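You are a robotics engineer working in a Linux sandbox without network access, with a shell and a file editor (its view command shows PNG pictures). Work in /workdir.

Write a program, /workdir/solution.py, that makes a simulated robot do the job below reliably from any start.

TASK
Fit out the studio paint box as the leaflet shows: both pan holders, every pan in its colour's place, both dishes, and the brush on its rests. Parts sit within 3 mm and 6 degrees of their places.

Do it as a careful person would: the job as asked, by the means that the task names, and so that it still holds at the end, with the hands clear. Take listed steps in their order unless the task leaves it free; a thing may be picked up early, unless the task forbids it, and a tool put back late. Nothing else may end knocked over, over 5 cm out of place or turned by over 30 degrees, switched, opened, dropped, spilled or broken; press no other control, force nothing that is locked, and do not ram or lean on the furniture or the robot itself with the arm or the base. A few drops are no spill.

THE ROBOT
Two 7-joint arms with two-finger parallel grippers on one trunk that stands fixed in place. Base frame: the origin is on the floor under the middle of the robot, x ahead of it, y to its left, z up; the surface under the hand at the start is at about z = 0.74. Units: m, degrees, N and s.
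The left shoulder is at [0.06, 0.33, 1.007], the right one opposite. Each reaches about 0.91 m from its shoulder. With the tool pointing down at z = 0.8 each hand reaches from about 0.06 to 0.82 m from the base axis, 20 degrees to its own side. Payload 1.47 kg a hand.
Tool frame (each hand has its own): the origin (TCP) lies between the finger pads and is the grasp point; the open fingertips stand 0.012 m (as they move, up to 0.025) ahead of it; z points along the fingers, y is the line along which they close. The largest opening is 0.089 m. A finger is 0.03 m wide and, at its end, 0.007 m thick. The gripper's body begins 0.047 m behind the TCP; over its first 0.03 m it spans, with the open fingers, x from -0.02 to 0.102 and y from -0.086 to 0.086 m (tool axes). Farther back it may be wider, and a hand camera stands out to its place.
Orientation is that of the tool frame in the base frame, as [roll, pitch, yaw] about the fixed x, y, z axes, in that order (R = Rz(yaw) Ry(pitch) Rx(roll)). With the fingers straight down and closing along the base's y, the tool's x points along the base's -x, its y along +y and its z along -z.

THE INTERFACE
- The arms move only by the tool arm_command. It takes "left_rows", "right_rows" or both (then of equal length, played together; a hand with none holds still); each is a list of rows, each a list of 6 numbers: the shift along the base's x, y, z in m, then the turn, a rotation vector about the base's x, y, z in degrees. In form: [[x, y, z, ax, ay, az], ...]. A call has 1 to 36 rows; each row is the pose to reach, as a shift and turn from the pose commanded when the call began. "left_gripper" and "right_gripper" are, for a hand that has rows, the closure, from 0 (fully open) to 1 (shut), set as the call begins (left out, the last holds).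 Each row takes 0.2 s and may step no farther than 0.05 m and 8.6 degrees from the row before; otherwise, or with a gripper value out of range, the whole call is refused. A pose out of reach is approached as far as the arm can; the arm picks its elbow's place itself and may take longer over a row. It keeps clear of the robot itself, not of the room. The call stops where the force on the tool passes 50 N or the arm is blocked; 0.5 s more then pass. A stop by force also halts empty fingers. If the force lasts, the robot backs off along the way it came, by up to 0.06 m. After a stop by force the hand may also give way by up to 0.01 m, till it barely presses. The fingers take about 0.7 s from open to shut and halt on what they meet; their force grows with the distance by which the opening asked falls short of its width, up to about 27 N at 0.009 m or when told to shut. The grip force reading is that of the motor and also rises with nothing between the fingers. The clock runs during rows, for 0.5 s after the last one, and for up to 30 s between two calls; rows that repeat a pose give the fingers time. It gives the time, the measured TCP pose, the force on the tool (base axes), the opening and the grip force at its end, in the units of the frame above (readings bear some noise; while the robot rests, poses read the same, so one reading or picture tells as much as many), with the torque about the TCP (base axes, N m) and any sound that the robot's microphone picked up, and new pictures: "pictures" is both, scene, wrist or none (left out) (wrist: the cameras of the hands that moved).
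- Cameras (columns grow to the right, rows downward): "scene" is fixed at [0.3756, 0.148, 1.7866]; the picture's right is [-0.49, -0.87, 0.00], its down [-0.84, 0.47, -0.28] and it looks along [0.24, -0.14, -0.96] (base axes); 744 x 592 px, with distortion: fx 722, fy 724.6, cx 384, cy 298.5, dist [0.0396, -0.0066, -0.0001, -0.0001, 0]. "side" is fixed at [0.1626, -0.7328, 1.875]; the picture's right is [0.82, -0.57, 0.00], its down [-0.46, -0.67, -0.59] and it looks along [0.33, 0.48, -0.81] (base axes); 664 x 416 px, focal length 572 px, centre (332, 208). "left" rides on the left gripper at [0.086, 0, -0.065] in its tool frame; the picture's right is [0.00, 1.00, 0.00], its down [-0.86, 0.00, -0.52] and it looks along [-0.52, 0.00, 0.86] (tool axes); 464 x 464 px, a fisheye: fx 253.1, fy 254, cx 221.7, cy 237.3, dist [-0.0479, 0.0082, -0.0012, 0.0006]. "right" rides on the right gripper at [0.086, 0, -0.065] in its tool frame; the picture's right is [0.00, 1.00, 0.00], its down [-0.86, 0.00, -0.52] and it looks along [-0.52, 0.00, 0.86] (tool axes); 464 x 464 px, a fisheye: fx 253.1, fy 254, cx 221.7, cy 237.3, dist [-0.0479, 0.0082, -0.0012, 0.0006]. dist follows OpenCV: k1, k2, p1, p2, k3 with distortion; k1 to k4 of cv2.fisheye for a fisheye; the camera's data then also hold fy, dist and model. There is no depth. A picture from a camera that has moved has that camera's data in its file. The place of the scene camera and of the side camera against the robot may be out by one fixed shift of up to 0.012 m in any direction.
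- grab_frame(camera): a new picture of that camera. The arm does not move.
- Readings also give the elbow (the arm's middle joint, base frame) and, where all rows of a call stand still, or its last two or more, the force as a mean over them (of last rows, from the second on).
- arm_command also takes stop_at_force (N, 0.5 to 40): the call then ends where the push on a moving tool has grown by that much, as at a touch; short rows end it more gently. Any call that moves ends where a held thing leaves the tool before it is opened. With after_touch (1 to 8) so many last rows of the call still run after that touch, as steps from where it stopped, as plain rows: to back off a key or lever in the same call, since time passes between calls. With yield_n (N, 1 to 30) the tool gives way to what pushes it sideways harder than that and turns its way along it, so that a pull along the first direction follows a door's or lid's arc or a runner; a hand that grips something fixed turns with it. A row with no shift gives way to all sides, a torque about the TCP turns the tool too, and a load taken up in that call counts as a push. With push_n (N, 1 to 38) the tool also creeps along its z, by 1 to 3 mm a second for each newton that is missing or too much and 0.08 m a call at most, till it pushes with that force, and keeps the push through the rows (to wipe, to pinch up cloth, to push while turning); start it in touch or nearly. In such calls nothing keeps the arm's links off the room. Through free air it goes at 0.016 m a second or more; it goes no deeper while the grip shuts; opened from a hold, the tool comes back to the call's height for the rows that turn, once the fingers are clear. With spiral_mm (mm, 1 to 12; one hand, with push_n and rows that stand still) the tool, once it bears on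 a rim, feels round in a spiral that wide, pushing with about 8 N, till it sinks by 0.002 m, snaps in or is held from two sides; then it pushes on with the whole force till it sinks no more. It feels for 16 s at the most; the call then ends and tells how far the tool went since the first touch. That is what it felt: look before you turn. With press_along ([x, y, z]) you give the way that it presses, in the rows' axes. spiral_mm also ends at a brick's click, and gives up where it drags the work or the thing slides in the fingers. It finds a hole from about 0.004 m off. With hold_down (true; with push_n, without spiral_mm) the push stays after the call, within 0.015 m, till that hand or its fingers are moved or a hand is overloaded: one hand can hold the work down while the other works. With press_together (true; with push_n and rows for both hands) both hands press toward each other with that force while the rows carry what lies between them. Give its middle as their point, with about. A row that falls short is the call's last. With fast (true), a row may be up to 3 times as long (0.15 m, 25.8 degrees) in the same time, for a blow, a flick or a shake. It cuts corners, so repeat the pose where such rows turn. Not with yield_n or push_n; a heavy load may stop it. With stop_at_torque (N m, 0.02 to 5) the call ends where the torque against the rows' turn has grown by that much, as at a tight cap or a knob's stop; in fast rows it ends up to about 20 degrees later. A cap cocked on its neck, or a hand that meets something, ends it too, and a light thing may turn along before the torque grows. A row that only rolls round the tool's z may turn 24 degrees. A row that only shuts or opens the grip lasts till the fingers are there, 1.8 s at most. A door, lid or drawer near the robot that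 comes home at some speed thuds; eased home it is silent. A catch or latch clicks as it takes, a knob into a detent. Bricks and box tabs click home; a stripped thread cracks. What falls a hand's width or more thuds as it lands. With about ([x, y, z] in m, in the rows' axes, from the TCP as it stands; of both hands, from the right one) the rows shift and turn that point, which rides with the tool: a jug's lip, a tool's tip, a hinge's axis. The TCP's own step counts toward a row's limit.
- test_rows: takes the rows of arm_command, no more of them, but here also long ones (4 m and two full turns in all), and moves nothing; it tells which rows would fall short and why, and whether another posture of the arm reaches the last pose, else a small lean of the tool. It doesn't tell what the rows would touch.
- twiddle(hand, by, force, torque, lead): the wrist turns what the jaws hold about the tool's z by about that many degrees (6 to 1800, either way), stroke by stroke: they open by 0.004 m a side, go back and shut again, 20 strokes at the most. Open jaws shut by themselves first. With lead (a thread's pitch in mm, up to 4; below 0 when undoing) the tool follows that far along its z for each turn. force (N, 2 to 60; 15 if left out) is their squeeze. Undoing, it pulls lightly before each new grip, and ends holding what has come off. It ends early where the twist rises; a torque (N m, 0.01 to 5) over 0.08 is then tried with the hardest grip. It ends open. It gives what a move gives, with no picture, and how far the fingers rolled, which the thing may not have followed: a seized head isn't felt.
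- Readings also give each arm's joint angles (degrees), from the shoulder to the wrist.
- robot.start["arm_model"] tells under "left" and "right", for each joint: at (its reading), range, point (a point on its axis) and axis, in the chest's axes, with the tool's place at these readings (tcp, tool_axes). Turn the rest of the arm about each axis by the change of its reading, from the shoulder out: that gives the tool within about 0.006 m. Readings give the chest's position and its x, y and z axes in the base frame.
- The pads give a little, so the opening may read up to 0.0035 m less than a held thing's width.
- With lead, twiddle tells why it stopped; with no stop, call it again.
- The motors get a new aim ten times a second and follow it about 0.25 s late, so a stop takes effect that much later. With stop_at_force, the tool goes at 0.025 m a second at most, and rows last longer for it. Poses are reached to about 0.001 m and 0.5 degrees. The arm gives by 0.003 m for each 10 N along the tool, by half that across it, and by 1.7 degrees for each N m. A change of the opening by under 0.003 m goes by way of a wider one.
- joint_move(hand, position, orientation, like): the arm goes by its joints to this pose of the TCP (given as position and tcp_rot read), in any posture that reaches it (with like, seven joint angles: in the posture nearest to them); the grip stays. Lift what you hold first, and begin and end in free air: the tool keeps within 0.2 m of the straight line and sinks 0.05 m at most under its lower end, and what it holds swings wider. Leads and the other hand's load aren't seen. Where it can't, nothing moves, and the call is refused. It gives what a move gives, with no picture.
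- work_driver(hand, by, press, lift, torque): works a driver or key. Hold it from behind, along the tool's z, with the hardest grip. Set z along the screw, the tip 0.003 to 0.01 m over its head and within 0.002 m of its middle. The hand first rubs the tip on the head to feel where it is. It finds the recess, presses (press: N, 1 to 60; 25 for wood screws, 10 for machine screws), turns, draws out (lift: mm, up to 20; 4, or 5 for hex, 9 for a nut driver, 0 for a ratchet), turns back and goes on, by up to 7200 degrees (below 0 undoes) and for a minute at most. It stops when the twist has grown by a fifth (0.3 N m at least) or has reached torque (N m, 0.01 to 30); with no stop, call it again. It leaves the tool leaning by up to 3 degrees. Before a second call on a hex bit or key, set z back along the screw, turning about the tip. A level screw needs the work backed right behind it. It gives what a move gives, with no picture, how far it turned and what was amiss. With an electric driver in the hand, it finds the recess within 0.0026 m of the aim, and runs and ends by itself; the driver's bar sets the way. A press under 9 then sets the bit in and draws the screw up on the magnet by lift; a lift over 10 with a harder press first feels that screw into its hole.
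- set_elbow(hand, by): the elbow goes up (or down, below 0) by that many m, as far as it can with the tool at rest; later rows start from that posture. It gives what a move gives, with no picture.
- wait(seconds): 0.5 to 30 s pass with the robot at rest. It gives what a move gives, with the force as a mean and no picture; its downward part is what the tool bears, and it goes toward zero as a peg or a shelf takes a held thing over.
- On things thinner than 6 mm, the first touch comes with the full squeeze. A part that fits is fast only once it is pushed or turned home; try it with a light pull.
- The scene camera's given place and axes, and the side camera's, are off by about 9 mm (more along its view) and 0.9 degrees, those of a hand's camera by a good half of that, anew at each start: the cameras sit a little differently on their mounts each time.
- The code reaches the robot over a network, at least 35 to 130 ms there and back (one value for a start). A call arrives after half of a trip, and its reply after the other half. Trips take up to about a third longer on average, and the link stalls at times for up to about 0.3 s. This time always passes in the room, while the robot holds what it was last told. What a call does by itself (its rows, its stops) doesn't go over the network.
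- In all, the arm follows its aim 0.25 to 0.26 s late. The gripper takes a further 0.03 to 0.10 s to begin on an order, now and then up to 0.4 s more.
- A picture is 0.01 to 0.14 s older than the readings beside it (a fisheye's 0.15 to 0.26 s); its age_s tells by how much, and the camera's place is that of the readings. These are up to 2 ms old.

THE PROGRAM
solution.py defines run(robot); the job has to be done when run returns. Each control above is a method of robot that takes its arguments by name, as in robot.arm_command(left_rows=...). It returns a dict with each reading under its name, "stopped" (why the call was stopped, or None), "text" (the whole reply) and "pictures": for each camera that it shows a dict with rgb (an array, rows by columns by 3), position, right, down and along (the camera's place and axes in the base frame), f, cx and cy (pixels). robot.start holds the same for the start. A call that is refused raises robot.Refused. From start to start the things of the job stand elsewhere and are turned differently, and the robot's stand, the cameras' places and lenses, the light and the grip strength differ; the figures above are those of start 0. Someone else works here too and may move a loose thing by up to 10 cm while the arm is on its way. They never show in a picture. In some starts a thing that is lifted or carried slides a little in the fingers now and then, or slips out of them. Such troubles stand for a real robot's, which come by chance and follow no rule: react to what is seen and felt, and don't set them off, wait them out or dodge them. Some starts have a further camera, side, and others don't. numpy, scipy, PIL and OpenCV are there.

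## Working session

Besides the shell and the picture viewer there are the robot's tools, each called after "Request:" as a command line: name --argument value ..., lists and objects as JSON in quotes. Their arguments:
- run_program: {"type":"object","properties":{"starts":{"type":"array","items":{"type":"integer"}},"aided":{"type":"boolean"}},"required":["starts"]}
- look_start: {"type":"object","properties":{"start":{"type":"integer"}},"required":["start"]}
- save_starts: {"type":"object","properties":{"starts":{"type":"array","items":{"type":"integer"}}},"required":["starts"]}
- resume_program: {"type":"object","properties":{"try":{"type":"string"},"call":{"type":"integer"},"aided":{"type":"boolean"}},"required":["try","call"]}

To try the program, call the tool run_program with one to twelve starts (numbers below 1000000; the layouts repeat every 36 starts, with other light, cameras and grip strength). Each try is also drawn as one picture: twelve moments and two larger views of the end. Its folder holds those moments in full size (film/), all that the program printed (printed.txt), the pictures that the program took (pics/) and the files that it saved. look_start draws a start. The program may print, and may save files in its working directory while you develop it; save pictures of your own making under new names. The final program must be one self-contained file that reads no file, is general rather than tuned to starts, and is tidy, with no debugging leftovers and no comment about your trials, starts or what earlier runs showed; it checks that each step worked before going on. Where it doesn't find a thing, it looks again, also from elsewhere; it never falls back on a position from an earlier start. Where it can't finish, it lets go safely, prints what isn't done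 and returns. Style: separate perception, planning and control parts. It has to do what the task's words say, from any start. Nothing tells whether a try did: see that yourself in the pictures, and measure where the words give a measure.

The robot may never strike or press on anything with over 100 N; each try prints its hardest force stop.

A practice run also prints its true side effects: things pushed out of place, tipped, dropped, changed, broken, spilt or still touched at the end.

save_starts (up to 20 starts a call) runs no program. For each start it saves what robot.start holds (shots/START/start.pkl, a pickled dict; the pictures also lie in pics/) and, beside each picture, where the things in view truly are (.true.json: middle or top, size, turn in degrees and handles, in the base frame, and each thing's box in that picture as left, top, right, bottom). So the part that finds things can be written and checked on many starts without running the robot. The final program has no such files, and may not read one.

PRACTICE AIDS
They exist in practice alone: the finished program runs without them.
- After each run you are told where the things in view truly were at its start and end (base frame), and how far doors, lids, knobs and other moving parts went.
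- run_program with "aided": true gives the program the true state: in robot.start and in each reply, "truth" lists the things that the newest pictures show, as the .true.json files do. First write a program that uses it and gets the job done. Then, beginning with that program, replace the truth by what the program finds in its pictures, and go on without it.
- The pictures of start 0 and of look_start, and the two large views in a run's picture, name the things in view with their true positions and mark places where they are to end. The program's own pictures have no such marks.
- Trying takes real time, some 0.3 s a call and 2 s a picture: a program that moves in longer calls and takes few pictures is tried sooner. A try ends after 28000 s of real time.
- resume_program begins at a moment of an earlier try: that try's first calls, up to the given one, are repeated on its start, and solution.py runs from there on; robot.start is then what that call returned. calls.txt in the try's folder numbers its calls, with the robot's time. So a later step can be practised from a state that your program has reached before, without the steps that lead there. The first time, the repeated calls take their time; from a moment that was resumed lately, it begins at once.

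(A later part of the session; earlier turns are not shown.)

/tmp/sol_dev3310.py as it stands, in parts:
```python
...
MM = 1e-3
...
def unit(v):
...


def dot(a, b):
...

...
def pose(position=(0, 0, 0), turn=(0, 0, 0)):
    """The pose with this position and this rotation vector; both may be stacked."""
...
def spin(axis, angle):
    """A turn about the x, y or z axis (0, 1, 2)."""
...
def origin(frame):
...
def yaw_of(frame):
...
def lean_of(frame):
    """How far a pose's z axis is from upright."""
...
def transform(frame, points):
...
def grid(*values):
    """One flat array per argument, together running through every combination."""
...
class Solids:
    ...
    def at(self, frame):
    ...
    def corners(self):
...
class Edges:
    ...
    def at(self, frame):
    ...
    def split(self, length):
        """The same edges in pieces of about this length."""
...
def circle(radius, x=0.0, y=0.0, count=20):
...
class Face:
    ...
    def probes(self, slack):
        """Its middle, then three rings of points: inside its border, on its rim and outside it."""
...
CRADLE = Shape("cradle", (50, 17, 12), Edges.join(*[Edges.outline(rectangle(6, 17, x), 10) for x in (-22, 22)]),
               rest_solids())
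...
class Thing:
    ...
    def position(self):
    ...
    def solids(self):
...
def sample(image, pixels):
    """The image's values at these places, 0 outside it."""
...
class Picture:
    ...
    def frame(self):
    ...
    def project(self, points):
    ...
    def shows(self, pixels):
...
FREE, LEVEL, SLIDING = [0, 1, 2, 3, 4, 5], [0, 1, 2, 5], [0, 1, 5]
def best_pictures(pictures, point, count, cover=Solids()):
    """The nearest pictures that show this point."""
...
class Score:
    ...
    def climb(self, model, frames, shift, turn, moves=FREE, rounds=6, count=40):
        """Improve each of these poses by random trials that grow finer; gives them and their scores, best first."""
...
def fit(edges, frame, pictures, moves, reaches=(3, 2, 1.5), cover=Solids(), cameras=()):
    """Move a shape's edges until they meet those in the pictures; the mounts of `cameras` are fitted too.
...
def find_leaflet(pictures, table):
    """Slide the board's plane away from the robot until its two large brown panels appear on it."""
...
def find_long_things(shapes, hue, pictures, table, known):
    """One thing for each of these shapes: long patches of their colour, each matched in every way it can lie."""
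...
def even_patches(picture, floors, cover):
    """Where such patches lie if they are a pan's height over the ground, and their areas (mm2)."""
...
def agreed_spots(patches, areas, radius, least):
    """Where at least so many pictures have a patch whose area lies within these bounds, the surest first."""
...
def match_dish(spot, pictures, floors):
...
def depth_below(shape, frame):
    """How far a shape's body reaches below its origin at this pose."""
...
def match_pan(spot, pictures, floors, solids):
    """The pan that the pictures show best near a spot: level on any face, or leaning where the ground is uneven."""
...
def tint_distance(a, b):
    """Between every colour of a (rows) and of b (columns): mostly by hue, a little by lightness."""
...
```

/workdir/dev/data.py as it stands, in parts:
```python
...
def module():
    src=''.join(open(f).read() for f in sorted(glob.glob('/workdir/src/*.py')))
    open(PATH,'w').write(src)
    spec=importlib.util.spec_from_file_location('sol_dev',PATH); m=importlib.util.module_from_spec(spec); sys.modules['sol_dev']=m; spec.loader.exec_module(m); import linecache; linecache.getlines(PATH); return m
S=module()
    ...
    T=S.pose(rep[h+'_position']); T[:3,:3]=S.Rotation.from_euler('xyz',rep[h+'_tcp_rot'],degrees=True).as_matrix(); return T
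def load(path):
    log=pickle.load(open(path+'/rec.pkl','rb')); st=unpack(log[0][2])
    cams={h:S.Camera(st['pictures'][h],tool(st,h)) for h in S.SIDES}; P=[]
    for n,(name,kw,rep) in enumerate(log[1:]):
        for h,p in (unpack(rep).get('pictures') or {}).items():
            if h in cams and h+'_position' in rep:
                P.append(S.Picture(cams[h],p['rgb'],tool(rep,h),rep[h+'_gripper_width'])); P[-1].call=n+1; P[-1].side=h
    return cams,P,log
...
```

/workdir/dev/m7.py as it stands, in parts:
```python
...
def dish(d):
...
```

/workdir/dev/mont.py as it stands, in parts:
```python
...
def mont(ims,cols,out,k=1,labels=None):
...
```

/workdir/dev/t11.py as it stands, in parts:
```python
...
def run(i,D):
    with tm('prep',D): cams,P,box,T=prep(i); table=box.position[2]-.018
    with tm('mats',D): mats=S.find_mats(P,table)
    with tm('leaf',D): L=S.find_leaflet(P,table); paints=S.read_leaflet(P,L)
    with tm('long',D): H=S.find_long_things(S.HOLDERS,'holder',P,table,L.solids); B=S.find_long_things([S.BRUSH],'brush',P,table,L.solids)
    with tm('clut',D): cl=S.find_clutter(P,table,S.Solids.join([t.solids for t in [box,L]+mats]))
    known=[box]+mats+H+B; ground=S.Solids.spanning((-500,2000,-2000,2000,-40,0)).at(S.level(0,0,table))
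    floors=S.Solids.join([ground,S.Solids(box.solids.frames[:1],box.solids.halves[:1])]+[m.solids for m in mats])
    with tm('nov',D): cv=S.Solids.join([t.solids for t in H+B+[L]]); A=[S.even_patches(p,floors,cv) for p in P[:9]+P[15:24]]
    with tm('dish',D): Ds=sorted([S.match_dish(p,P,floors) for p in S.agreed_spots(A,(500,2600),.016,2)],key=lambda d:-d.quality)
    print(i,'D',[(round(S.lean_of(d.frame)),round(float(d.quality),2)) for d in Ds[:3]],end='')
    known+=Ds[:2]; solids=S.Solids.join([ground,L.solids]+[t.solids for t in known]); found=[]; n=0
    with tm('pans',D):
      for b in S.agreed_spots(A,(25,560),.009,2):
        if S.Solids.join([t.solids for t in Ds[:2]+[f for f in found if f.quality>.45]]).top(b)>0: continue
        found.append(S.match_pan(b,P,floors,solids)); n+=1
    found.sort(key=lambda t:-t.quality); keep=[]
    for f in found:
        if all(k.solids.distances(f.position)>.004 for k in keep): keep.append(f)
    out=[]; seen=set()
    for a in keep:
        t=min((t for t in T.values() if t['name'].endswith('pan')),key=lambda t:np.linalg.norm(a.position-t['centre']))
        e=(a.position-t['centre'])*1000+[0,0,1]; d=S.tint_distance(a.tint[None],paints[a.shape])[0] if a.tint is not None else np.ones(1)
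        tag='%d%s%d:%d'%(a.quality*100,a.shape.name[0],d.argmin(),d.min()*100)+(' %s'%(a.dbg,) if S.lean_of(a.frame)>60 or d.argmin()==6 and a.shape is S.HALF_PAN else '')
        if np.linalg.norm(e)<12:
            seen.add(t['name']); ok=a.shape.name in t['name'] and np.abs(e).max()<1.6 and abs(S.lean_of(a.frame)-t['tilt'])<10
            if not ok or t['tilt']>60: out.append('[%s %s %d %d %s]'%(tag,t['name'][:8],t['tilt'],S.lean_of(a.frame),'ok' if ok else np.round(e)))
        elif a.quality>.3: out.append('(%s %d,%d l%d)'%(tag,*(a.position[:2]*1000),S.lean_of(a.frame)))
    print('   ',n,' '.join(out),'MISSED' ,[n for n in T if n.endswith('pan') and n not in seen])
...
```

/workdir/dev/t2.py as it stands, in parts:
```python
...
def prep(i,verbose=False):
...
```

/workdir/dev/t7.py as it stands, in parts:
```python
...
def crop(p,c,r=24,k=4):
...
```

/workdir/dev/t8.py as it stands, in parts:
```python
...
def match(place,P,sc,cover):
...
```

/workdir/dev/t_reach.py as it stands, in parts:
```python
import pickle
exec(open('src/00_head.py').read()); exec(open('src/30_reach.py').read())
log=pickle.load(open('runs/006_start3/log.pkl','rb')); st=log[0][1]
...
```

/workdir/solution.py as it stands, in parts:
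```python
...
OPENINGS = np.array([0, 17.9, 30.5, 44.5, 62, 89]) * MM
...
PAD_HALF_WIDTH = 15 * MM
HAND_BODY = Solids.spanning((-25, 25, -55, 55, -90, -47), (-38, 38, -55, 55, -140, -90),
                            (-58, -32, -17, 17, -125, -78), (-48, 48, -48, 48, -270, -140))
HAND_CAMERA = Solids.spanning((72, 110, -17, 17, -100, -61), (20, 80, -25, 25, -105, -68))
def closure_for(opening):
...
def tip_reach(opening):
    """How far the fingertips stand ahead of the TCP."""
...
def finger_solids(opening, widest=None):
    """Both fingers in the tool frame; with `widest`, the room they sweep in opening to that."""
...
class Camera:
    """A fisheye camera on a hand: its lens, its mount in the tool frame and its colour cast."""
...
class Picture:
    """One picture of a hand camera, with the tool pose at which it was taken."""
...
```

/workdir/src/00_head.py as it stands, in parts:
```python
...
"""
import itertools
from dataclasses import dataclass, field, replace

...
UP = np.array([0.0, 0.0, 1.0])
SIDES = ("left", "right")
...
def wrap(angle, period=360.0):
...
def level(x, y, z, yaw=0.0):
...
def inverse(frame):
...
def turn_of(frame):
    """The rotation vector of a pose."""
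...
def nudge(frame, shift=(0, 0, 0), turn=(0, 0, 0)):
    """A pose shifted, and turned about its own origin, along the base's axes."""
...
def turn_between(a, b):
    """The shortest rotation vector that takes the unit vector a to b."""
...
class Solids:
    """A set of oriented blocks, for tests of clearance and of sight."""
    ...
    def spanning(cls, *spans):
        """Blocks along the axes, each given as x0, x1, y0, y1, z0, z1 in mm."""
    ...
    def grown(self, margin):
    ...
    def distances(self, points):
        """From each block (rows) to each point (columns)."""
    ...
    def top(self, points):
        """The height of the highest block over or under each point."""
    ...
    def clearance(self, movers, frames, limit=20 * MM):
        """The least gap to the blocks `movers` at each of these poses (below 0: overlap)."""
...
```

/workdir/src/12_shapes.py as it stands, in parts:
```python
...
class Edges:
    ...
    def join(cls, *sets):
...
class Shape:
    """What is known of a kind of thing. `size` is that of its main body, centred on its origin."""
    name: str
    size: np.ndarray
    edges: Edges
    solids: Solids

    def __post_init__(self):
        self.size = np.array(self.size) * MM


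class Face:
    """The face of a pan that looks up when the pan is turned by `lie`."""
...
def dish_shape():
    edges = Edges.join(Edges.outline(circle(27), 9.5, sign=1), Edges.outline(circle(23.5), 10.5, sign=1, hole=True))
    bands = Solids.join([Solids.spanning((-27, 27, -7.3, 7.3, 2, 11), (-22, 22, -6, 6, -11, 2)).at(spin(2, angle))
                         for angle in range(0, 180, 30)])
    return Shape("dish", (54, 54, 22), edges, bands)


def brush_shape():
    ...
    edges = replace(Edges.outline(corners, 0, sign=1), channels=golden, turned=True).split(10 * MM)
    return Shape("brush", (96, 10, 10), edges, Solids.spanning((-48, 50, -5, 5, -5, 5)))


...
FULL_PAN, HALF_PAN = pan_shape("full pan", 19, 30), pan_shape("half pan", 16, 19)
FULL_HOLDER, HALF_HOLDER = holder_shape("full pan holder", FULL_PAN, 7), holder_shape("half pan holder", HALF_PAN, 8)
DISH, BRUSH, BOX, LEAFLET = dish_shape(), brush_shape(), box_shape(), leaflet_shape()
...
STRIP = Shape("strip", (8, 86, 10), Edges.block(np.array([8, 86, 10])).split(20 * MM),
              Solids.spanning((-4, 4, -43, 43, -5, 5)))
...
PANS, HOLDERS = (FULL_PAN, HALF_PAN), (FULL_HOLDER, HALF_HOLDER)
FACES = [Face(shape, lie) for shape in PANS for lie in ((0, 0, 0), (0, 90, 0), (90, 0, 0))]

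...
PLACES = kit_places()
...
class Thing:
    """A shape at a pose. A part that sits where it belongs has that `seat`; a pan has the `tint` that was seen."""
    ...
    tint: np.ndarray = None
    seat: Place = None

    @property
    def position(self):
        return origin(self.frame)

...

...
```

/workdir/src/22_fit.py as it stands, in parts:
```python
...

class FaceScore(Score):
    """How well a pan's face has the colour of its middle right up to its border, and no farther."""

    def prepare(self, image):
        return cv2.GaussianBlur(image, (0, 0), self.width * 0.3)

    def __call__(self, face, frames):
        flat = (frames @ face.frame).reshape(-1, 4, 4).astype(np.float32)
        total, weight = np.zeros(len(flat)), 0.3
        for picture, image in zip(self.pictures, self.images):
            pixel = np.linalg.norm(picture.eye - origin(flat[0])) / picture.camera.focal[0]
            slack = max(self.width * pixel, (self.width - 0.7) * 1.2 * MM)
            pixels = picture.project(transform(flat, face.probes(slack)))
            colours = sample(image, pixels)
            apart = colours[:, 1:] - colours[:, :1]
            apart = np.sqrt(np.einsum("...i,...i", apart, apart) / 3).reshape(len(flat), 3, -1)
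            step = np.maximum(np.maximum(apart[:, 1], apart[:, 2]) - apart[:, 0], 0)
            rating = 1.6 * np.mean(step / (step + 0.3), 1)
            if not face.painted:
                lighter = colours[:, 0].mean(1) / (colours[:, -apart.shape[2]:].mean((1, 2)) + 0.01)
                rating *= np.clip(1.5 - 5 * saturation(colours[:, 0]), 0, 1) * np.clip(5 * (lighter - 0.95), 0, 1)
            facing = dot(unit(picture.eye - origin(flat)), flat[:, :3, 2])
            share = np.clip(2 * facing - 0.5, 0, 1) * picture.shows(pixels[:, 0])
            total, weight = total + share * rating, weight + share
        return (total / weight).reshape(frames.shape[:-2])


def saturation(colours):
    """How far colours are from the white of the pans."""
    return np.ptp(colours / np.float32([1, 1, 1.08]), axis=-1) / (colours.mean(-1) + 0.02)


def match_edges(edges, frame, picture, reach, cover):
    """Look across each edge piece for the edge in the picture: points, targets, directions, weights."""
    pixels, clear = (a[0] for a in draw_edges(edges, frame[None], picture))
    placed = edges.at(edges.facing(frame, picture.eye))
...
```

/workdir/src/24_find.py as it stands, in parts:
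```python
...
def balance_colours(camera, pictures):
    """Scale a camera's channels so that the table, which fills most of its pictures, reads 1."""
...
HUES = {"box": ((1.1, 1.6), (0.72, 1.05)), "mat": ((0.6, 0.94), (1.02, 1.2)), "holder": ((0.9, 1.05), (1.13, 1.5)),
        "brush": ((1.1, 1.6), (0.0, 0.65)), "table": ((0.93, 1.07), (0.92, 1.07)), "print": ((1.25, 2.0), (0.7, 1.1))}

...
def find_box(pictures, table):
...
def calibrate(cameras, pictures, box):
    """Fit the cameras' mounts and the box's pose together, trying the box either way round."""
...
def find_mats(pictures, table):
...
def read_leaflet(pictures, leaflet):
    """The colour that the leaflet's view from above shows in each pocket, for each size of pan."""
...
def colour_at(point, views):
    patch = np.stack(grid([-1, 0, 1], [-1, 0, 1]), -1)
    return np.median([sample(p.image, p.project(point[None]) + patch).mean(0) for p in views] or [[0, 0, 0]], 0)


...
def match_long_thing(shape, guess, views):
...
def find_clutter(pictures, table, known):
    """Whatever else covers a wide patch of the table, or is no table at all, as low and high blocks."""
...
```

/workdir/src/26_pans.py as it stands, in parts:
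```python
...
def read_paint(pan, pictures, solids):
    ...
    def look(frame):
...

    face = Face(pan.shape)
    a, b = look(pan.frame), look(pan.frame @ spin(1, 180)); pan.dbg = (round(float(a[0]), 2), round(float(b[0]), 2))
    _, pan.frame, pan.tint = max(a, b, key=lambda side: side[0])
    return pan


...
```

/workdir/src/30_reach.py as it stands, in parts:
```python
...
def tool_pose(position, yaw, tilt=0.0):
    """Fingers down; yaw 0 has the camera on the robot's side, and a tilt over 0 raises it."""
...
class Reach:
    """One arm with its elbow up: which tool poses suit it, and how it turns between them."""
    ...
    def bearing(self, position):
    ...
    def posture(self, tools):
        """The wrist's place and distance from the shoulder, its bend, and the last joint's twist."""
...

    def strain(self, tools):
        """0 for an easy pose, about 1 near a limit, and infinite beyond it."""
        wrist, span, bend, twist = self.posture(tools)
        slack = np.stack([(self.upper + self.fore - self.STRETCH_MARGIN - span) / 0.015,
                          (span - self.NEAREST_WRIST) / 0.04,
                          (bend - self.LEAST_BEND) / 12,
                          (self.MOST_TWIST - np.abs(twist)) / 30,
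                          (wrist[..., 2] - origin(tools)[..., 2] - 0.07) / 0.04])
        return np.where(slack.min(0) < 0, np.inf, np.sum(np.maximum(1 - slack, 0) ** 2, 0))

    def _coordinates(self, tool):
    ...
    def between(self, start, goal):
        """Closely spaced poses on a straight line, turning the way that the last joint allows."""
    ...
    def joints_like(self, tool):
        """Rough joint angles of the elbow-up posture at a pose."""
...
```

View /workdir/start0/pics/000_scene.png

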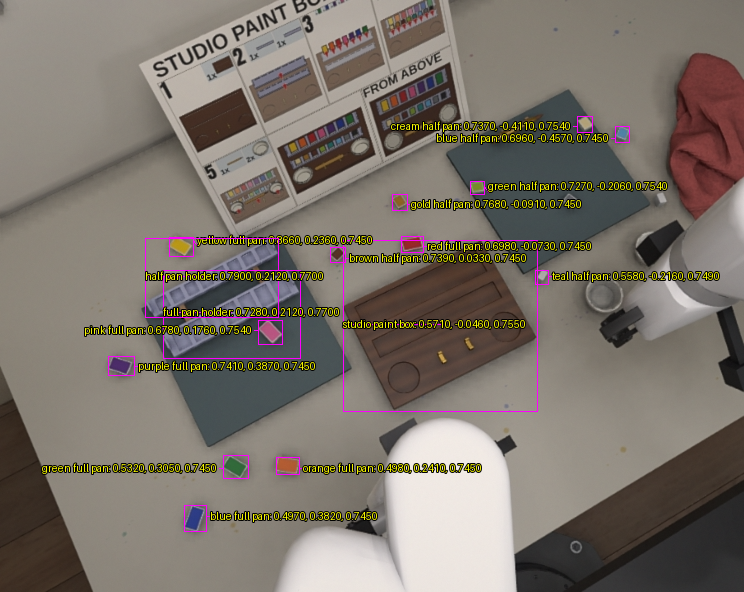

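```bash
cd /workdir; python - <<'E'
import re
p='src/22_fit.py'; s=open(p).read()
a=s.index("class FaceScore"); b=s.index("def saturation")
s=s[:a]+'''class FaceScore(Score):
    """How well a pan's face has the colour of its middle right up to its border, and no farther.

    The weakest of its four sides counts most, so that a piece of something longer rates low.
    """

    def prepare(self, image):
        return cv2.GaussianBlur(image, (0, 0), self.width * 0.3)

    def __call__(self, face, frames):
        def by_side(ring):
            return ring.reshape(-1, 2, 4, 2).mean(2).reshape(-1, 4)

        flat = (frames @ face.frame).reshape(-1, 4, 4).astype(np.float32)
        total, weight = np.zeros((len(flat), 4)), 0.2
        for picture, image in zip(self.pictures, self.images):
            pixel = np.linalg.norm(picture.eye - origin(flat[0])) / picture.camera.focal[0]
            slack = max(self.width * pixel, (self.width - 0.7) * 1.2 * MM)
            pixels = picture.project(transform(flat, face.probes(slack)))
            colours, shown = sample(image, pixels), picture.shows(pixels)
            apart = colours[:, 1:] - colours[:, :1]
            inside, rim, outside = np.split(np.sqrt(np.einsum("...i,...i", apart, apart) / 3), 3, 1)
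            step = np.maximum(np.maximum(rim, outside) - inside, 0)
            rating = 1.6 * by_side(step / (step + 0.3))
            if not face.painted:
                lighter = colours[:, :1].mean(2) / (by_side(colours[:, -16:].mean(2)).mean(1, keepdims=True) + 0.01)
                rating *= np.clip(1.5 - 5 * saturation(colours[:, :1]), 0, 1) * np.clip(5 * (lighter - 0.95), 0, 1)
            facing = dot(unit(picture.eye - origin(flat)), flat[:, :3, 2])
            share = np.clip(2 * facing - 0.5, 0, 1)[:, None] * shown[:, :1] * (by_side(shown[:, -16:]) == 1)
            total, weight = total + share * rating, weight + share
        sides = total / weight
        return (0.6 * sides.mean(1) + 0.4 * sides.min(1)).reshape(frames.shape[:-2])


'''+s[b:]
open(p,'w').write(s)
p='src/24_find.py'; s=open(p).read()
s=s.replace('''    patch = np.stack(grid([-1, 0, 1], [-1, 0, 1]), -1)
    return np.median([sample(p.image, p.project(point[None]) + patch).mean(0) for p in views] or [[0, 0, 0]], 0)''','''    """The colour there; the darker readings count most, since glare only lightens."""
    patch = np.stack(grid([-1, 0, 1], [-1, 0, 1]), -1)
    readings = [sample(p.image, p.project(point[None]) + patch).mean(0) for p in views]
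    return np.quantile(readings or [[0, 0, 0]], 0.35, axis=0)''')
open(p,'w').write(s)
E
(python dev/t11.py 0 3 4 6 7 8 9 11 > v/o1.txt 2>&1 &) ; python dev/t11.py 14 16 19 21 22 26 29 > v/o2.txt 2>&1; sleep 20; cat v/o1.txt v/o2.txt | sed 's/ D \[[^]]*\]//'
```

```text
0    23 (76h7:6 (0.18, 1.38) 573,-441 l90) [75h7:10 (0.21, 0.93) teal hal 90 90 ok] (45h0:4 764,273 l0) (43h0:4 763,152 l0) (42h6:1 (0.15, 0.02) 637,-317 l0) (38h2:5 647,54 l0) MISSED []
3    37 (99h7:3 702,5 l0) [96f1:15 (0.27, 1.65) orange f 90 90 ok] (50h6:2 (0.13, 0.02) 664,-337 l0) (42h0:5 711,323 l0) (40f4:19 573,-408 l0) (39f0:100 (0.11, 0.12) 711,211 l124) (35f3:15 503,102 l0) (35h2:3 643,102 l0) (32h2:4 499,-101 l0) MISSED []
4    28 [86h2:7 (1.33, 0.31) gold hal 90 89 ok] (84h7:0 590,-382 l0) (60h6:1 (0.27, 0.02) 669,-350 l0) (44h0:5 762,152 l0) (41h7:7 602,-283 l0) (32h6:4 (0.46, 0.02) 555,-271 l0) (31h7:3 666,-533 l0) MISSED []
6    33 (63h7:1 713,-379 l0) (63h7:6 701,310 l0) (47h6:1 (0.23, 0.02) 534,-162 l0) (45h0:5 713,321 l0) (41h0:6 711,203 l0) (33h2:4 625,-108 l0) (32f4:16 716,189 l0) (30h2:3 630,98 l0) MISSED []
7    32 (98h7:3 781,63 l0) (46h6:1 (0.51, 0.02) 514,-89 l0) (44h0:5 763,372 l0) (42h0:4 764,252 l0) (36h7:2 709,-332 l27) (36h2:4 712,-12 l0) (35f3:16 507,-18 l0) (34h2:6 501,117 l0) (30h6:5 (0.27, 0.02) 698,-342 l0) MISSED []
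8    47 (90h7:2 636,-161 l0) [72f4:16 (0.12, 0.24) green fu 90 90 ok] (60h6:1 (0.27, 0.02) 453,-110 l0) (41h0:4 711,422 l0) (41h7:9 698,432 l0) (38h0:5 711,298 l51) (36h2:5 514,212 l0) (36f4:15 716,437 l0) (35h7:3 691,-21 l0) (34h2:4 627,-9 l0) (33h6:3 (0.08, 0.02) 623,-23 l0) (30f4:16 716,285 l0) MISSED []
9    31 (89h7:0 437,-230 l0) [79h7:8 (0.12, 1.03) teal hal 90 90 ok] (63f1:5 767,230 l29) (44h0:4 713,271 l0) (43h0:3 712,152 l0) (34h2:7 422,32 l0) (32h2:6 389,-92 l0) MISSED []
11    32 (98h7:2 773,-19 l0) (58h6:1 (0.27, 0.02) 496,-426 l0) (45h0:5 763,272 l0) (40h0:3 765,153 l0) (38h2:5 688,38 l0) (32f3:17 550,39 l0) (31h6:3 (0.37, 0.02) 818,19 l0) (31f3:16 546,-164 l0) (31h7:1 (0.24, 0.12) 619,-383 l62) MISSED []
{'prep': 1.4, 'mats': 0.9, 'leaf': 0.7, 'long': 4.7, 'clut': 0.1, 'nov': 0.2, 'dish': 1.2, 'pans': 7.3}
14    24 (82h0:100 (0.12, 0.05) 813,-318 l89) (56h6:1 (0.31, 0.02) 498,-366 l0) (40h0:7 759,153 l0) (31h7:8 665,-534 l0) MISSED []
16    27 (92h7:2 485,-133 l0) [88f4:16 (0.13, 0.75) purple f 90 90 ok] [88f0:14 (1.55, 0.11) yellow f 90 89 ok] (51h6:2 (0.15, 0.02) 424,-296 l0) (43h0:5 764,103 l0) (43h0:5 763,222 l0) (41f4:18 792,268 l0) (32h6:3 (0.38, 0.02) 827,-71 l0) (32h7:6 881,-316 l0) MISSED []
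19    39 (87h7:4 629,-60 l0) (83h7:1 (0.39, 0.55) 713,-291 l90) [49f3:2 pink ful 0 0 [-3.  1. -0.]] (44h0:6 709,302 l0) (44h0:5 711,423 l0) (36f4:15 711,289 l40) (33f3:16 617,1 l0) (33h2:4 483,206 l0) MISSED []
21    35 (95h7:2 844,-259 l0) [81f6:14 (1.47, 0.09) green fu 90 89 ok] (48h6:1 (0.24, 0.02) 646,-154 l0) (43h0:4 712,321 l0) (38h0:6 712,202 l0) (38f4:19 725,-409 l57) (35h7:3 702,332 l0) (32h2:3 642,103 l0) (31h7:5 613,-482 l0) MISSED []
22    39 (94h7:0 480,-106 l0) [79f0:12 (0.64, 1.3) yellow f 90 90 ok] (45h0:5 710,202 l0) (43h0:6 711,321 l0) (42f4:18 696,-391 l0) (37h6:0 (0.13, 0.02) 691,-139 l0) (31f3:16 578,-57 l0) (30h7:6 614,-483 l0) (30h2:5 381,71 l0) MISSED []
26    33 (85h7:1 618,-470 l0) (56h6:1 (0.23, 0.02) 617,-371 l0) (45h0:4 711,272 l0) (42h7:4 874,-411 l0) (42h0:6 712,152 l0) (37f4:16 714,289 l45) (32h7:9 620,-538 l0) (32f3:17 545,46 l0) (30h2:4 698,-146 l0) MISSED []
29    34 [77f2:10 (0.12, 1.98) red full 90 90 ok] (72h7:2 500,-443 l0) (55h6:1 (0.28, 0.02) 850,-358 l0) (43h0:5 711,271 l0) (41h0:8 711,152 l0) (35f4:16 709,285 l8) MISSED []
{'prep': 1.4, 'mats': 0.9, 'leaf': 0.7, 'long': 4.7, 'clut': 0.1, 'nov': 0.2, 'dish': 1.2, 'pans': 7.4}
```

```bash
cd /workdir; python - <<'E'
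p='src/26_pans.py'; s=open(p).read()
s=s.replace('''    a, b = look(pan.frame), look(pan.frame @ spin(1, 180)); pan.dbg = (round(float(a[0]), 2), round(float(b[0]), 2))
    _, pan.frame, pan.tint = max(a, b, key=lambda side: side[0])
''','''    _, pan.frame, pan.tint = max(look(pan.frame), look(pan.frame @ spin(1, 180)), key=lambda side: side[0])
''')
open(p,'w').write(s)
p='dev/t11.py'; s=open(p).read()
s=s.replace("""+(' %s'%(a.dbg,) if S.lean_of(a.frame)>60 or d.argmin()==6 and a.shape is S.HALF_PAN else '')""","")
open(p,'w').write(s)
E
grep -n dbg src/*.py dev/t11.py
cat > dev/t15.py <<'E'
from t2 import *
from t7 import crop
ims=[]
for i in (0,3,4,6,7,8):
    cams,P,box,T=prep(i); table=box.position[2]-.018
    L=S.find_leaflet(P,table); B=S.find_long_things([S.BRUSH],'brush',P,table,L.solids)[0]
    print(i,np.round(B.position*1000),round(S.yaw_of(B.frame)))
    for p in S.best_pictures(P,B.position,2):
        im,M=crop(p,B.position,62,2)
        for c in S.CRADLE.solids.at(B.frame@S.pose([0,0,-.011])).corners().reshape(-1,3):
            u=M@np.r_[p.project(c[None])[0],1]; cv2.circle(im,tuple(np.round(u).astype(int)),0,(0,0,255),-1)
        ims.append(im)
mont(ims,6,'/workdir/v/a.png',1)
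E
python dev/t15.py
```

```text
0 [ 782. -311.  760.] -90
3 [ 743. -281.  760.] -91
4 [ 782. -311.  758.] -90
6 [ 718. -269.  761.] -90
7 [ 782. -211.  759.] -90
8 [ 732. -161.  761.] -90
```

View /workdir/v/a.png

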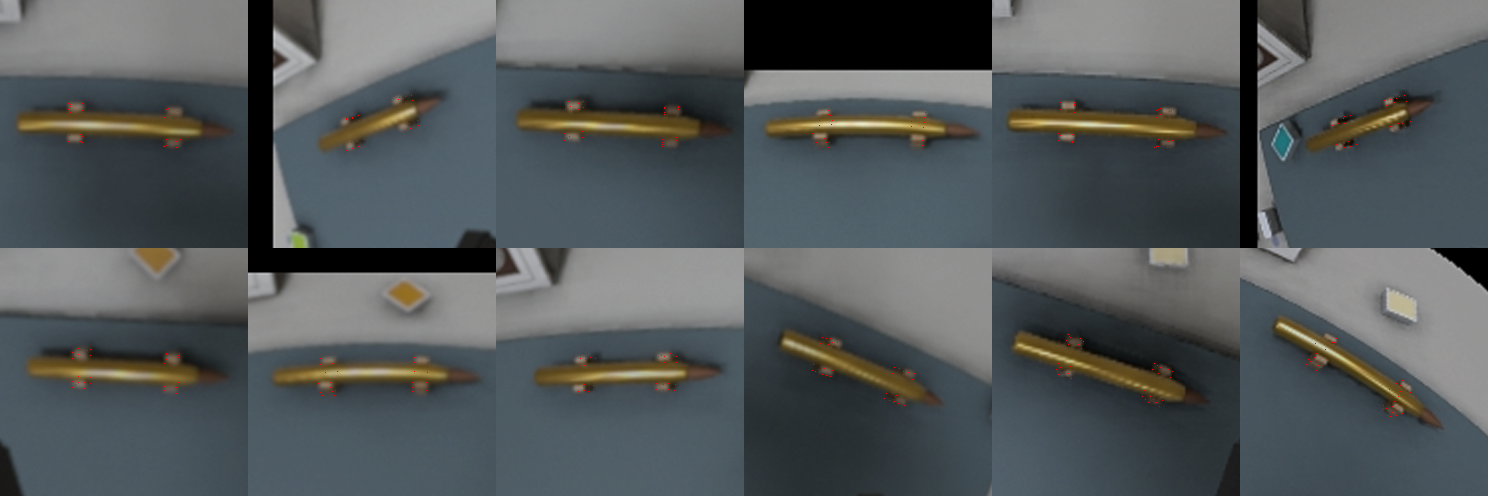

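```bash
cd /workdir; python - <<'E'
def sub(p,a,b):
    s=open(p).read(); assert s.count(a)==1,(p,a,s.count(a)); open(p,'w').write(s.replace(a,b))
p='src/12_shapes.py'
sub(p,'''    """What is known of a kind of thing. `size` is that of its main body, centred on its origin."""
    name: str
    size: np.ndarray
    edges: Edges
    solids: Solids
''','''    """What is known of a kind of thing.

    `size` is that of its main body, centred on its origin. It looks the same after a turn by `period`.
    """
    name: str
    size: np.ndarray
    edges: Edges
    solids: Solids
    period: float = 180.0
''')
sub(p,'return Shape("dish", (54, 54, 22), edges, bands)','return Shape("dish", (54, 54, 22), edges, bands, period=1.0)')
sub(p,'Solids.spanning((-48, 50, -5, 5, -5, 5)))','Solids.spanning((-48, 50, -5, 5, -5, 5)), period=360.0)')
sub(p,'FACES = [Face(shape, lie) for shape in PANS for lie in ((0, 0, 0), (0, 90, 0), (90, 0, 0))]',
'''LIES = ((0, 0, 0), (0, 90, 0), (90, 0, 0), (0, -90, 0), (-90, 0, 0), (0, 180, 0))
FACES = [Face(shape, lie) for shape in PANS for lie in LIES[:3]]''')
sub(p,'''    seat: Place = None

    @property
    def position''','''    seat: Place = None
    inspected: bool = False

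    @property
    def position''')
sub('src/24_find.py','''"print": ((1.25, 2.0), (0.7, 1.1))}''','''"print": ((1.25, 2.0), (0.7, 1.1)),
        "strip": ((1.05, 1.4), (0.55, 0.92))}''')
sub('src/00_head.py','import itertools\n','import functools\nimport itertools\nfrom collections import Counter\n')
sub('src/30_reach.py','''    def strain(self, tools):
        """0 for an easy pose, about 1 near a limit, and infinite beyond it."""
        wrist, span, bend, twist = self.posture(tools)
        slack = np.stack([(self.upper + self.fore - self.STRETCH_MARGIN - span) / 0.015,
                          (span - self.NEAREST_WRIST) / 0.04,
                          (bend - self.LEAST_BEND) / 12,
                          (self.MOST_TWIST - np.abs(twist)) / 30,
                          (wrist[..., 2] - origin(tools)[..., 2] - 0.07) / 0.04])
        return np.where(slack.min(0) < 0, np.inf, np.sum(np.maximum(1 - slack, 0) ** 2, 0))
''','''    def slack(self, tools):
        """How far poses keep from each of the arm's limits; 1 is ample."""
        wrist, span, bend, twist = self.posture(tools)
        return np.stack([(self.upper + self.fore - self.STRETCH_MARGIN - span) / 0.015,
                         (span - self.NEAREST_WRIST) / 0.04,
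                         (bend - self.LEAST_BEND) / 12,
                         (self.MOST_TWIST - np.abs(twist)) / 30,
                         (wrist[..., 2] - origin(tools)[..., 2] - 0.07) / 0.04])

    def strain(self, tools):
        """0 for an easy pose, about 1 near a limit, and infinite beyond it."""
        slack = self.slack(tools)
        return np.where(slack.min(0) < 0, np.inf, np.sum(np.maximum(1 - slack, 0) ** 2, 0))
''')
E
cat > src/28_scene.py <<'E'
# ----------------------------------------------------------------------------------------------
# Perception: the scene as a whole
# ----------------------------------------------------------------------------------------------

def refit(thing, pictures, moves, cover):
    """A thing's pose in these pictures, if it is within a few mm of where it was, and how well they show it."""
    if not pictures:
        return thing.frame, 0.0
    if thing.shape not in PANS:
        return fit(thing.shape.edges, thing.frame, pictures, moves, (5, 3, 2), cover)
    face = max((Face(thing.shape, lie) for lie in LIES), key=lambda face: (thing.frame @ face.frame)[2, 2])
    frames, scores = FaceScore(pictures).climb(face, thing.frame[None], 1 * MM, 3, moves, count=60)
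    return fit(face.edges, frames[0], pictures, moves, (1.5, 1.2), cover)[0], scores[0]


def ground(table):
    return Solids.spanning((-500, 2000, -2000, 2000, -40, 0)).at(level(0, 0, table))


def solids_of(things):
    return Solids.join([thing.solids for thing in things])


def body_of(thing):
    return Solids(thing.solids.frames[0], thing.solids.halves[0])


class Scene:
    """What is on the table and where, and which part is meant for which place."""

    SEEN, SURE = 0.3, 0.55

    def __init__(self, box, leaflet, paints):
        self.box, self.leaflet, self.paints = box, leaflet, paints
        self.table = box.position[2] - BOX.size[2]
        self.mats, self.stands, self.parts, self.clutter = [], [], [], Solids()

    def floors(self):
        """The surfaces on which a part may lie flat."""
        holders = [part for part in self.parts if part.seat and part.shape in HOLDERS]
        return Solids.join([ground(self.table)] + [body_of(thing) for thing in [self.box] + self.mats + holders])

    def obstacles(self, without=None):
        """Everything that stands on those surfaces."""
        things = [self.box, self.leaflet] + self.stands + [part for part in self.parts if part is not without]
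        solids = Solids.join([solids_of(things), self.clutter])
        floor = np.linalg.norm(origin(solids.frames)[:, None] - origin(self.floors().frames), axis=2).min(1) < 1e-6
        return Solids(solids.frames[~floor], solids.halves[~floor])

    def cover(self, without=None):
        """What may hide a thing from a camera."""
        return solids_of([self.leaflet] + [part for part in self.parts if part is not without])

    def seated(self, place):
        return next((part for part in self.parts if part.seat is place), None)

    def loose(self):
        return [part for part in self.parts if not part.seat]

    def empty_places(self):
        return [place for place in PLACES if not self.seated(place)]

    def base_of(self, place):
        """The thing that takes the part for this place."""
        return place.within and self.seated(place.within) or self.box

    def target(self, place):
        base = self.base_of(place)
        return base.frame @ (place.frame if base is self.box else inverse(place.within.frame) @ place.frame)

    def doubtful(self, part):
        """Whether a part needs a closer look before it is gripped."""
        return not part.inspected and (part.shape not in PANS or not part.upright or part.quality < self.SURE)

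    def _misfit(self, part, place):
        """Below 0 if this part may be the one for this place."""
        misfit = 0.2 - part.quality + 0.05 * np.linalg.norm(part.position - origin(self.target(place)))
        if part.shape not in PANS:
            return misfit
        apart = 0.1 if part.tint is None else tint_distance(part.tint[None], self.paints[part.shape])[0, place.pocket]
        if lean_of(part.frame) > 60:
            apart = 0.4 * min(apart, 0.25)
        return misfit + 3 * apart if apart < 0.14 else 1.0

    def choice(self):
        """The loose part that is meant for each empty place."""
        places, parts = self.empty_places(), self.loose()
        misfits = np.array([[self._misfit(part, place) if part.shape is place.shape else 1.0 for part in parts]
                            for place in places]).reshape(len(places), len(parts))
        pairs = zip(*linear_sum_assignment(np.minimum(misfits, 0)))
        return {places[i]: parts[j] for i, j in pairs if misfits[i, j] < 0}

    def blockers(self, place, part):
        """The other loose parts that lie on or right beside a place."""
        return [other for other in self.loose() if other is not part
                and other.solids.clearance(place.shape.solids, self.target(place)) < 10 * MM]

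    def track(self, thing, picture, hidden=Solids()):
        """Bring a thing's place up to date from one close picture; false if it isn't there."""
        frame, quality = refit(thing, [picture], SLIDING, Solids.join([self.cover(thing), hidden]))
        note("track", thing, frame, quality)
        if quality < self.SEEN or np.linalg.norm(origin(frame) - thing.position) > 5 * MM:
            return False
        thing.frame = frame
        return True

    def confirm(self, part, place, pictures):
        """Whether these pictures show the part sitting in this place; it is marked accordingly."""
        target, cover = self.target(place), self.cover(part)
        views = best_pictures(pictures, origin(target @ pose([0, 0, part.shape.size[2] / 2])), 5)
        frame, quality = refit(Thing(part.shape, target), views, FREE if len(views) > 2 else SLIDING, cover)
        offset = inverse(target) @ frame
        lean = abs(90 - np.degrees(np.arccos(offset[2, 0]))) if part.shape is BRUSH else lean_of(offset)
        sits = (quality > self.SEEN and np.linalg.norm(origin(offset)) < 2.2 * MM and lean < 6
                and abs(wrap(yaw_of(offset), part.shape.period)) < 5)
        if sits and part.shape in PANS:
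            tint = colour_at(origin(frame @ Face(part.shape).frame), views)
            sits = tint_distance(tint[None], self.paints[part.shape])[0, place.pocket] < 0.14
            note("tint", place.name, tint_distance(tint[None], self.paints[part.shape])[0].round(2))
        note("confirm", place.name, sits, len(views), offset, quality)
        part.seat = place if sits else None
        if sits:
            part.frame = level(*origin(frame)[:2], origin(target)[2], yaw_of(frame))
        return sits

    def match_again(self, part, pictures):
        """Put what close pictures show of a part in its stead."""
        self.parts.remove(part)
        floors = self.floors()
        if part.shape in PANS:
            found = match_pan(part.position, pictures, floors, Solids.join([floors, self.obstacles()]))
        elif part.shape is DISH:
            found = match_dish(part.position, pictures, floors)
        else:
            found = match_long_thing(part.shape, part.frame, pictures)
        note("again", part, found)
        if found.quality > self.SEEN:
            self.parts.append(replace(found, inspected=True))

    def update(self, pictures, thorough=False):
        """Find everything anew in an overview; a thorough search also tries what only one picture hints at."""
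        seated = sorted((part for part in self.parts if part.seat), key=lambda part: part.seat.step)
        self.parts = seated
        self._follow_box(pictures)
        for part in seated:
            if not self.confirm(part, part.seat, pictures):
                part.quality, part.inspected = self.SEEN, False
        unsure, self.parts = self.loose(), [part for part in seated if part.seat]
        self.mats = find_mats(pictures, self.table)
        self._find_long_parts(pictures)
        self._find_small_parts(pictures, 1 if thorough else 2)
        self.parts += [part for part in unsure if solids_of(self.loose()).distances(part.position).min(initial=1) > 0]
        chosen = list(self.choice().values())
        self.parts = [part for part in self.parts if part.seat or part in chosen or part.quality > 0.47]
        things = [self.box, self.leaflet] + self.mats + self.stands + self.parts
        self.clutter = find_clutter(pictures, self.table, solids_of(things))

    def _follow_box(self, pictures):
        """Find the box again; what sits in it goes with it."""
        frame, quality = refit(self.box, best_pictures(pictures, self.box.position, 8), SLIDING, self.cover())
        note("box", self.box, frame, quality)
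        if quality < 0.5 and (box := find_box(pictures, self.table)):
            views = best_pictures(pictures, box.position, 8)
            for guess in box.frame @ spin(2, np.array([0, 180])):
                cover = solids_of(self.parts).at(guess @ inverse(self.box.frame))
                frame, quality = max((frame, quality), fit(BOX.edges, guess, views, SLIDING, (8, 5, 3, 2), cover),
                                     key=lambda match: match[1])
        motion = frame @ inverse(self.box.frame)
        for thing in [self.box] + self.parts:
            thing.frame = motion @ thing.frame

    def _find_long_parts(self, pictures):
        """The holders and the brush, and the stands on which they were laid out."""
        known = solids_of([self.leaflet] + self.parts)
        for shapes, hue in ((HOLDERS, "holder"), ((BRUSH,), "brush")):
            missing = [shape for shape in shapes if all(part.shape is not shape for part in self.parts)]
            self.parts += find_long_things(missing, hue, pictures, self.table, known) if missing else []
        cradles = [Thing(CRADLE, part.frame @ pose([0, 0, -11 * MM])) for part in self.loose()
                   if part.shape is BRUSH and part.position[2] - self.floors().top(part.position)[0] > 8 * MM]
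        self.stands = cradles or [stand for stand in self.stands if stand.shape is CRADLE]
        if not any(part.shape in HOLDERS for part in self.loose()):
            known = solids_of([self.leaflet, self.box] + self.parts + self.stands)
            self.stands += find_long_things([STRIP, STRIP], "strip", pictures, self.table, known)

    def _find_small_parts(self, pictures, votes):
        floors = self.floors()
        cover = solids_of([self.leaflet] + self.parts)
        patches = [even_patches(picture, floors, cover) for picture in pictures]
        missing = sum(place.shape is DISH for place in self.empty_places())
        if missing:
            dishes = [match_dish(spot, pictures, floors) for spot in agreed_spots(patches, (500, 2600), 16 * MM, votes)]
            self.parts += apart_from_each_other([dish for dish in dishes if dish.quality > 0.42])[:missing]
        if any(place.shape in PANS for place in self.empty_places()):
            self.clutter, pans = Solids(), []
            solids = Solids.join([floors, self.obstacles()])
            for spot in agreed_spots(patches, (25, 560), 9 * MM, votes):
                taken = [part for part in self.parts if part.shape is DISH] + [pan for pan in pans if pan.quality > 0.5]
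                if solids_of(taken).top(spot)[0] < self.table:
                    pans.append(match_pan(spot, pictures, floors, solids))
            self.parts += apart_from_each_other([pan for pan in pans if pan.quality > self.SEEN])


def apart_from_each_other(things):
    """The best matches first, without those that lie inside a better one."""
    kept = []
    for thing in sorted(things, key=lambda thing: -thing.quality):
        if solids_of(kept).distances(thing.position).min(initial=1) > 4 * MM:
            kept.append(thing)
    return kept


E
cat > src/32_grips.py <<'E'
# ----------------------------------------------------------------------------------------------
# Planning: grips
# ----------------------------------------------------------------------------------------------

@dataclass
class Handling:
    """How a shape may be held (mm and degrees).

    The fingers close along its y axis turned by one of `jaws`, and lean about that line by one of
    `pitches`. Their tips pass its middle by one of `depths`, one of `offsets` aside. `area` is the
    contact that makes a firm hold. A `skew` is a turn away from square that the pads undo in closing.
    """
    jaws: tuple
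    pitches: range
    offsets: range
    depths: tuple
    area: float
    skews: tuple = ()
    rolls: tuple = (0,)


PAN_HANDLING = Handling((0, 90), range(0, 360, 10), range(-12, 13, 3), (-6, -4.5, -3, -1.5, 0, 1.5), 80,
                        skews=((0, 0, 12), (0, 0, -12), (0, 0, 24), (0, 0, -24), (8, 0, 0), (-8, 0, 0)))
HOLDER_HANDLING = Handling((0,), range(1), range(-24, 25, 8), (-0.7, 0, 1), 125,
                           skews=tuple((roll, 0, 0) for roll in (4, -4, 8, -8, 12, -12)))
HANDLING = {FULL_PAN: PAN_HANDLING, HALF_PAN: PAN_HANDLING, FULL_HOLDER: HOLDER_HANDLING, HALF_HOLDER: HOLDER_HANDLING,
            DISH: Handling((0,), range(-30, 31, 10), range(1), (-5, -2, 1), 330),
            BRUSH: Handling((0, 180), range(-20, 21, 10), range(-2, 3, 2), (2.5, 4, 6), 270,
                            rolls=(0, 10, -10, 20, -20, 30, -30))}


def symmetries(shape):
    """The turns that leave a shape as it was."""
    yaw, roll = grid(np.arange(0, 360, max(shape.period, 15)), HANDLING[shape].rolls)
    return spin(2, yaw) @ spin(0, roll)


@dataclass(eq=False)
class Grips:
    """Grips of one width: the tool's poses in the shape's frame as it shuts and as it holds, and their costs."""
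    width: float
    opening: float
    square: bool
    picks: np.ndarray
    holds: np.ndarray
    costs: np.ndarray

    @property
    def release(self):
        return self.width + 6 * MM


@functools.cache
def grips_for(shape):
    """All sets of grips for a shape, the better ones first."""
    way, sets = HANDLING[shape], []
    pitch, offset, depth = grid(way.pitches, way.offsets, way.depths)
    lean, tip = spin(1, 180.0 + pitch), pose(np.c_[offset, 0 * offset, depth] * MM)
    for jaw in way.jaws:
        length, width, height = np.abs(spin(2, jaw)[:3, :3]) @ shape.size
        u, w = grid((np.arange(40) - 19.5) / 40 * length, (np.arange(20) - 9.5) / 20 * height)
        face = transform(inverse(lean @ tip), np.c_[u, 0 * u, w])
        covered = (np.abs(face[..., 0]) < PAD_HALF_WIDTH) & (face[..., 2] < 0)
        firmness = covered.mean(1) * length * height / MM ** 2 / way.area
        lever = np.abs(covered @ u) / np.maximum(covered.sum(1), 1)
        costs = 3 * np.maximum(1 - firmness, 0) ** 2 + (lever / (12 * MM)) ** 2 + (offset / 30) ** 2 + depth / 100 + 0.1
        tool, firm = tip @ pose([0, 0, -tip_reach(width)]), firmness > 0.35
        for skew, spare in itertools.product(((0, 0, 0),) + way.skews, (14 * MM, 6 * MM)):
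            span = np.abs(pose(turn=skew)[1, :3]) @ [length, width, height]
            extra = 0.6 * (spare < 10 * MM) + any(skew) * (1 + np.abs(skew) @ [0.1, 0, 0.05])
            picks, holds = spin(2, jaw) @ lean @ pose(turn=skew) @ tool, spin(2, jaw) @ lean @ tool
            sets.append(Grips(width, span + spare, not any(skew), picks[firm], holds[firm], costs[firm] + extra))
    return sorted(sets, key=lambda grips: grips.costs.min())


def squared(held, hold):
    """A part's pose in the tool frame once the pads have lined it up as in `hold`, and centred it."""
    across = held[:3, :3] @ hold[:3, 1]
    return nudge(held, [0, -held[1, 3], 0], turn_between(across, np.array([0.0, 1.0, 0.0])))


E
cat > src/34_plan.py <<'E'
# ----------------------------------------------------------------------------------------------
# Planning: transfers, routes and viewpoints
# ----------------------------------------------------------------------------------------------

HOVER = 43 * MM


def above(frame, height=HOVER):
    return nudge(frame, np.multiply.outer(height, UP))


def padded_hand(opening, widest=None):
    return Solids.join([finger_solids(opening, widest), HAND_BODY.grown(4 * MM), HAND_CAMERA.grown(4 * MM)])


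@dataclass
class Transfer:
    """One pick and place. `pick` and `hold` are tool poses in the part's frame.

    `goal` is the part's pose when it is let go: in the frame of `place`, or of the base if there is none.
    """
    side: str
    part: Thing
    grips: Grips
    pick: np.ndarray
    hold: np.ndarray
    goal: np.ndarray
    cost: float
    place: Place = None


class Planner:
    """Plans for both arms among these floors and obstacles."""

    MOST_LEAN = 52.0

    def __init__(self, reaches, floors, obstacles=Solids()):
        self.reaches, self.floors = reaches, floors
        self.table = floors.corners()[0, :, 2].max()
        self.obstacles = Solids.join([obstacles, floors.at(pose(-3 * MM * UP))])

    def _crowding(self, hand, tools):
        """The cost of how close the hand comes to things on its way straight down to these poses."""
        gap = self.obstacles.clearance(hand, above(tools[:, None], np.array([0, 15 * MM, HOVER])), 3.5 * MM).min(1)
        blocked = (gap < 0.2 * MM) | (self.floors.clearance(hand, tools, 1 * MM) < 0.7 * MM)
        return np.where(blocked, np.inf, ((3.5 * MM - gap) / (3 * MM)) ** 2)

    def _easiest(self, side, frames, costs, grips, hand):
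        """For each grip, which of these poses of the part suits the arm best, and its cost."""
        reach, tools = self.reaches[side], frames[:, None] @ grips
        lean = 180 - lean_of(tools)
        lowest = (tools[..., 2, :3] @ hand.corners().reshape(-1, 3).T).min(-1) + tools[..., 2, 3]
        crossing = np.maximum(-tools[..., 1, 3] * np.sign(reach.shoulder[1]), 0)
        total = costs[:, None] + (lean / 35) ** 2 + (crossing / 0.25) ** 2
        able = (lean < self.MOST_LEAN) & (lowest > self.table + 0.7 * MM)
        total[~able] = np.inf
        total[able] += np.maximum(reach.strain(tools[able]), reach.strain(above(tools[able])))
        rows, columns = np.argsort(total, 0)[:4], np.arange(len(grips))
        total, tools = total[rows, columns], tools[rows, columns]
        able = np.isfinite(total)
        if able.any():
            total[able] += self._crowding(hand, tools[able])
        return rows[total.argmin(0), columns], total.min(0)

    def _transfer(self, part, goals, goal_costs, sets):
        """The cheapest way to bring a part to one of these poses, or None."""
        turns, best = symmetries(part.shape), None
        starts = part.frame @ turns
        for grips, side in itertools.product(sets, SIDES):
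            lean = (180 - lean_of(starts[:, None] @ grips.picks)).min(0)
            least = np.where(lean < self.MOST_LEAN, grips.costs + (lean / 35) ** 2, np.inf)
            order = np.argsort(least)[:np.isfinite(least).sum()]
            for batch in np.array_split(order, len(order) // 40 + 1):
                if not len(batch) or best and least[batch[0]] > best.cost - 0.05:
                    break
                start, costs = self._easiest(side, starts, np.zeros(len(starts)), grips.picks[batch],
                                             padded_hand(grips.width, grips.opening))
                costs += grips.costs[batch]
                keep = costs < (best.cost if best else np.inf)
                batch, start, costs = batch[keep], start[keep], costs[keep]
                if not len(batch):
                    continue
                goal, more = self._easiest(side, goals, goal_costs, grips.holds[batch],
                                           padded_hand(grips.width, grips.release))
                n = np.argmin(costs + more)
                if costs[n] + more[n] < (best.cost if best else np.inf):
                    turn = turns[start[n]]
                    best = Transfer(side, part, grips, turn @ grips.picks[batch[n]], turn @ grips.holds[batch[n]],
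                                    goals[goal[n]] @ inverse(turn), costs[n] + more[n])
        return best

    def to_place(self, part, place, target):
        """Straight into its place: only for a part that lies level and can be gripped squarely."""
        if not part.upright:
            return None
        goals = above(target @ symmetries(part.shape), 1.2 * MM)
        move = self._transfer(part, goals, np.zeros(len(goals)), [g for g in grips_for(part.shape) if g.square])
        return move and replace(move, goal=inverse(target) @ above(move.goal, -1.2 * MM), place=place)

    def _free_spots(self, shape, yaw):
        """Level poses on the open table that both arms reach easily, a few for each quarter turn, and their costs."""
        x, y = grid(np.arange(0.28, 0.66, 0.03), np.arange(-0.36, 0.37, 0.03))
        things = Solids(self.obstacles.frames, self.obstacles.halves)
        things = Solids(*(a[things.halves[:, 0] < 1] for a in (things.frames, things.halves)))
        spots, costs = [], []
        for quarter in range(4):
            frames = level(x, y, self.table, yaw + 90 * quarter)
            gap = things.clearance(shape.solids, above(frames, shape.size[2] / 2), 60 * MM)
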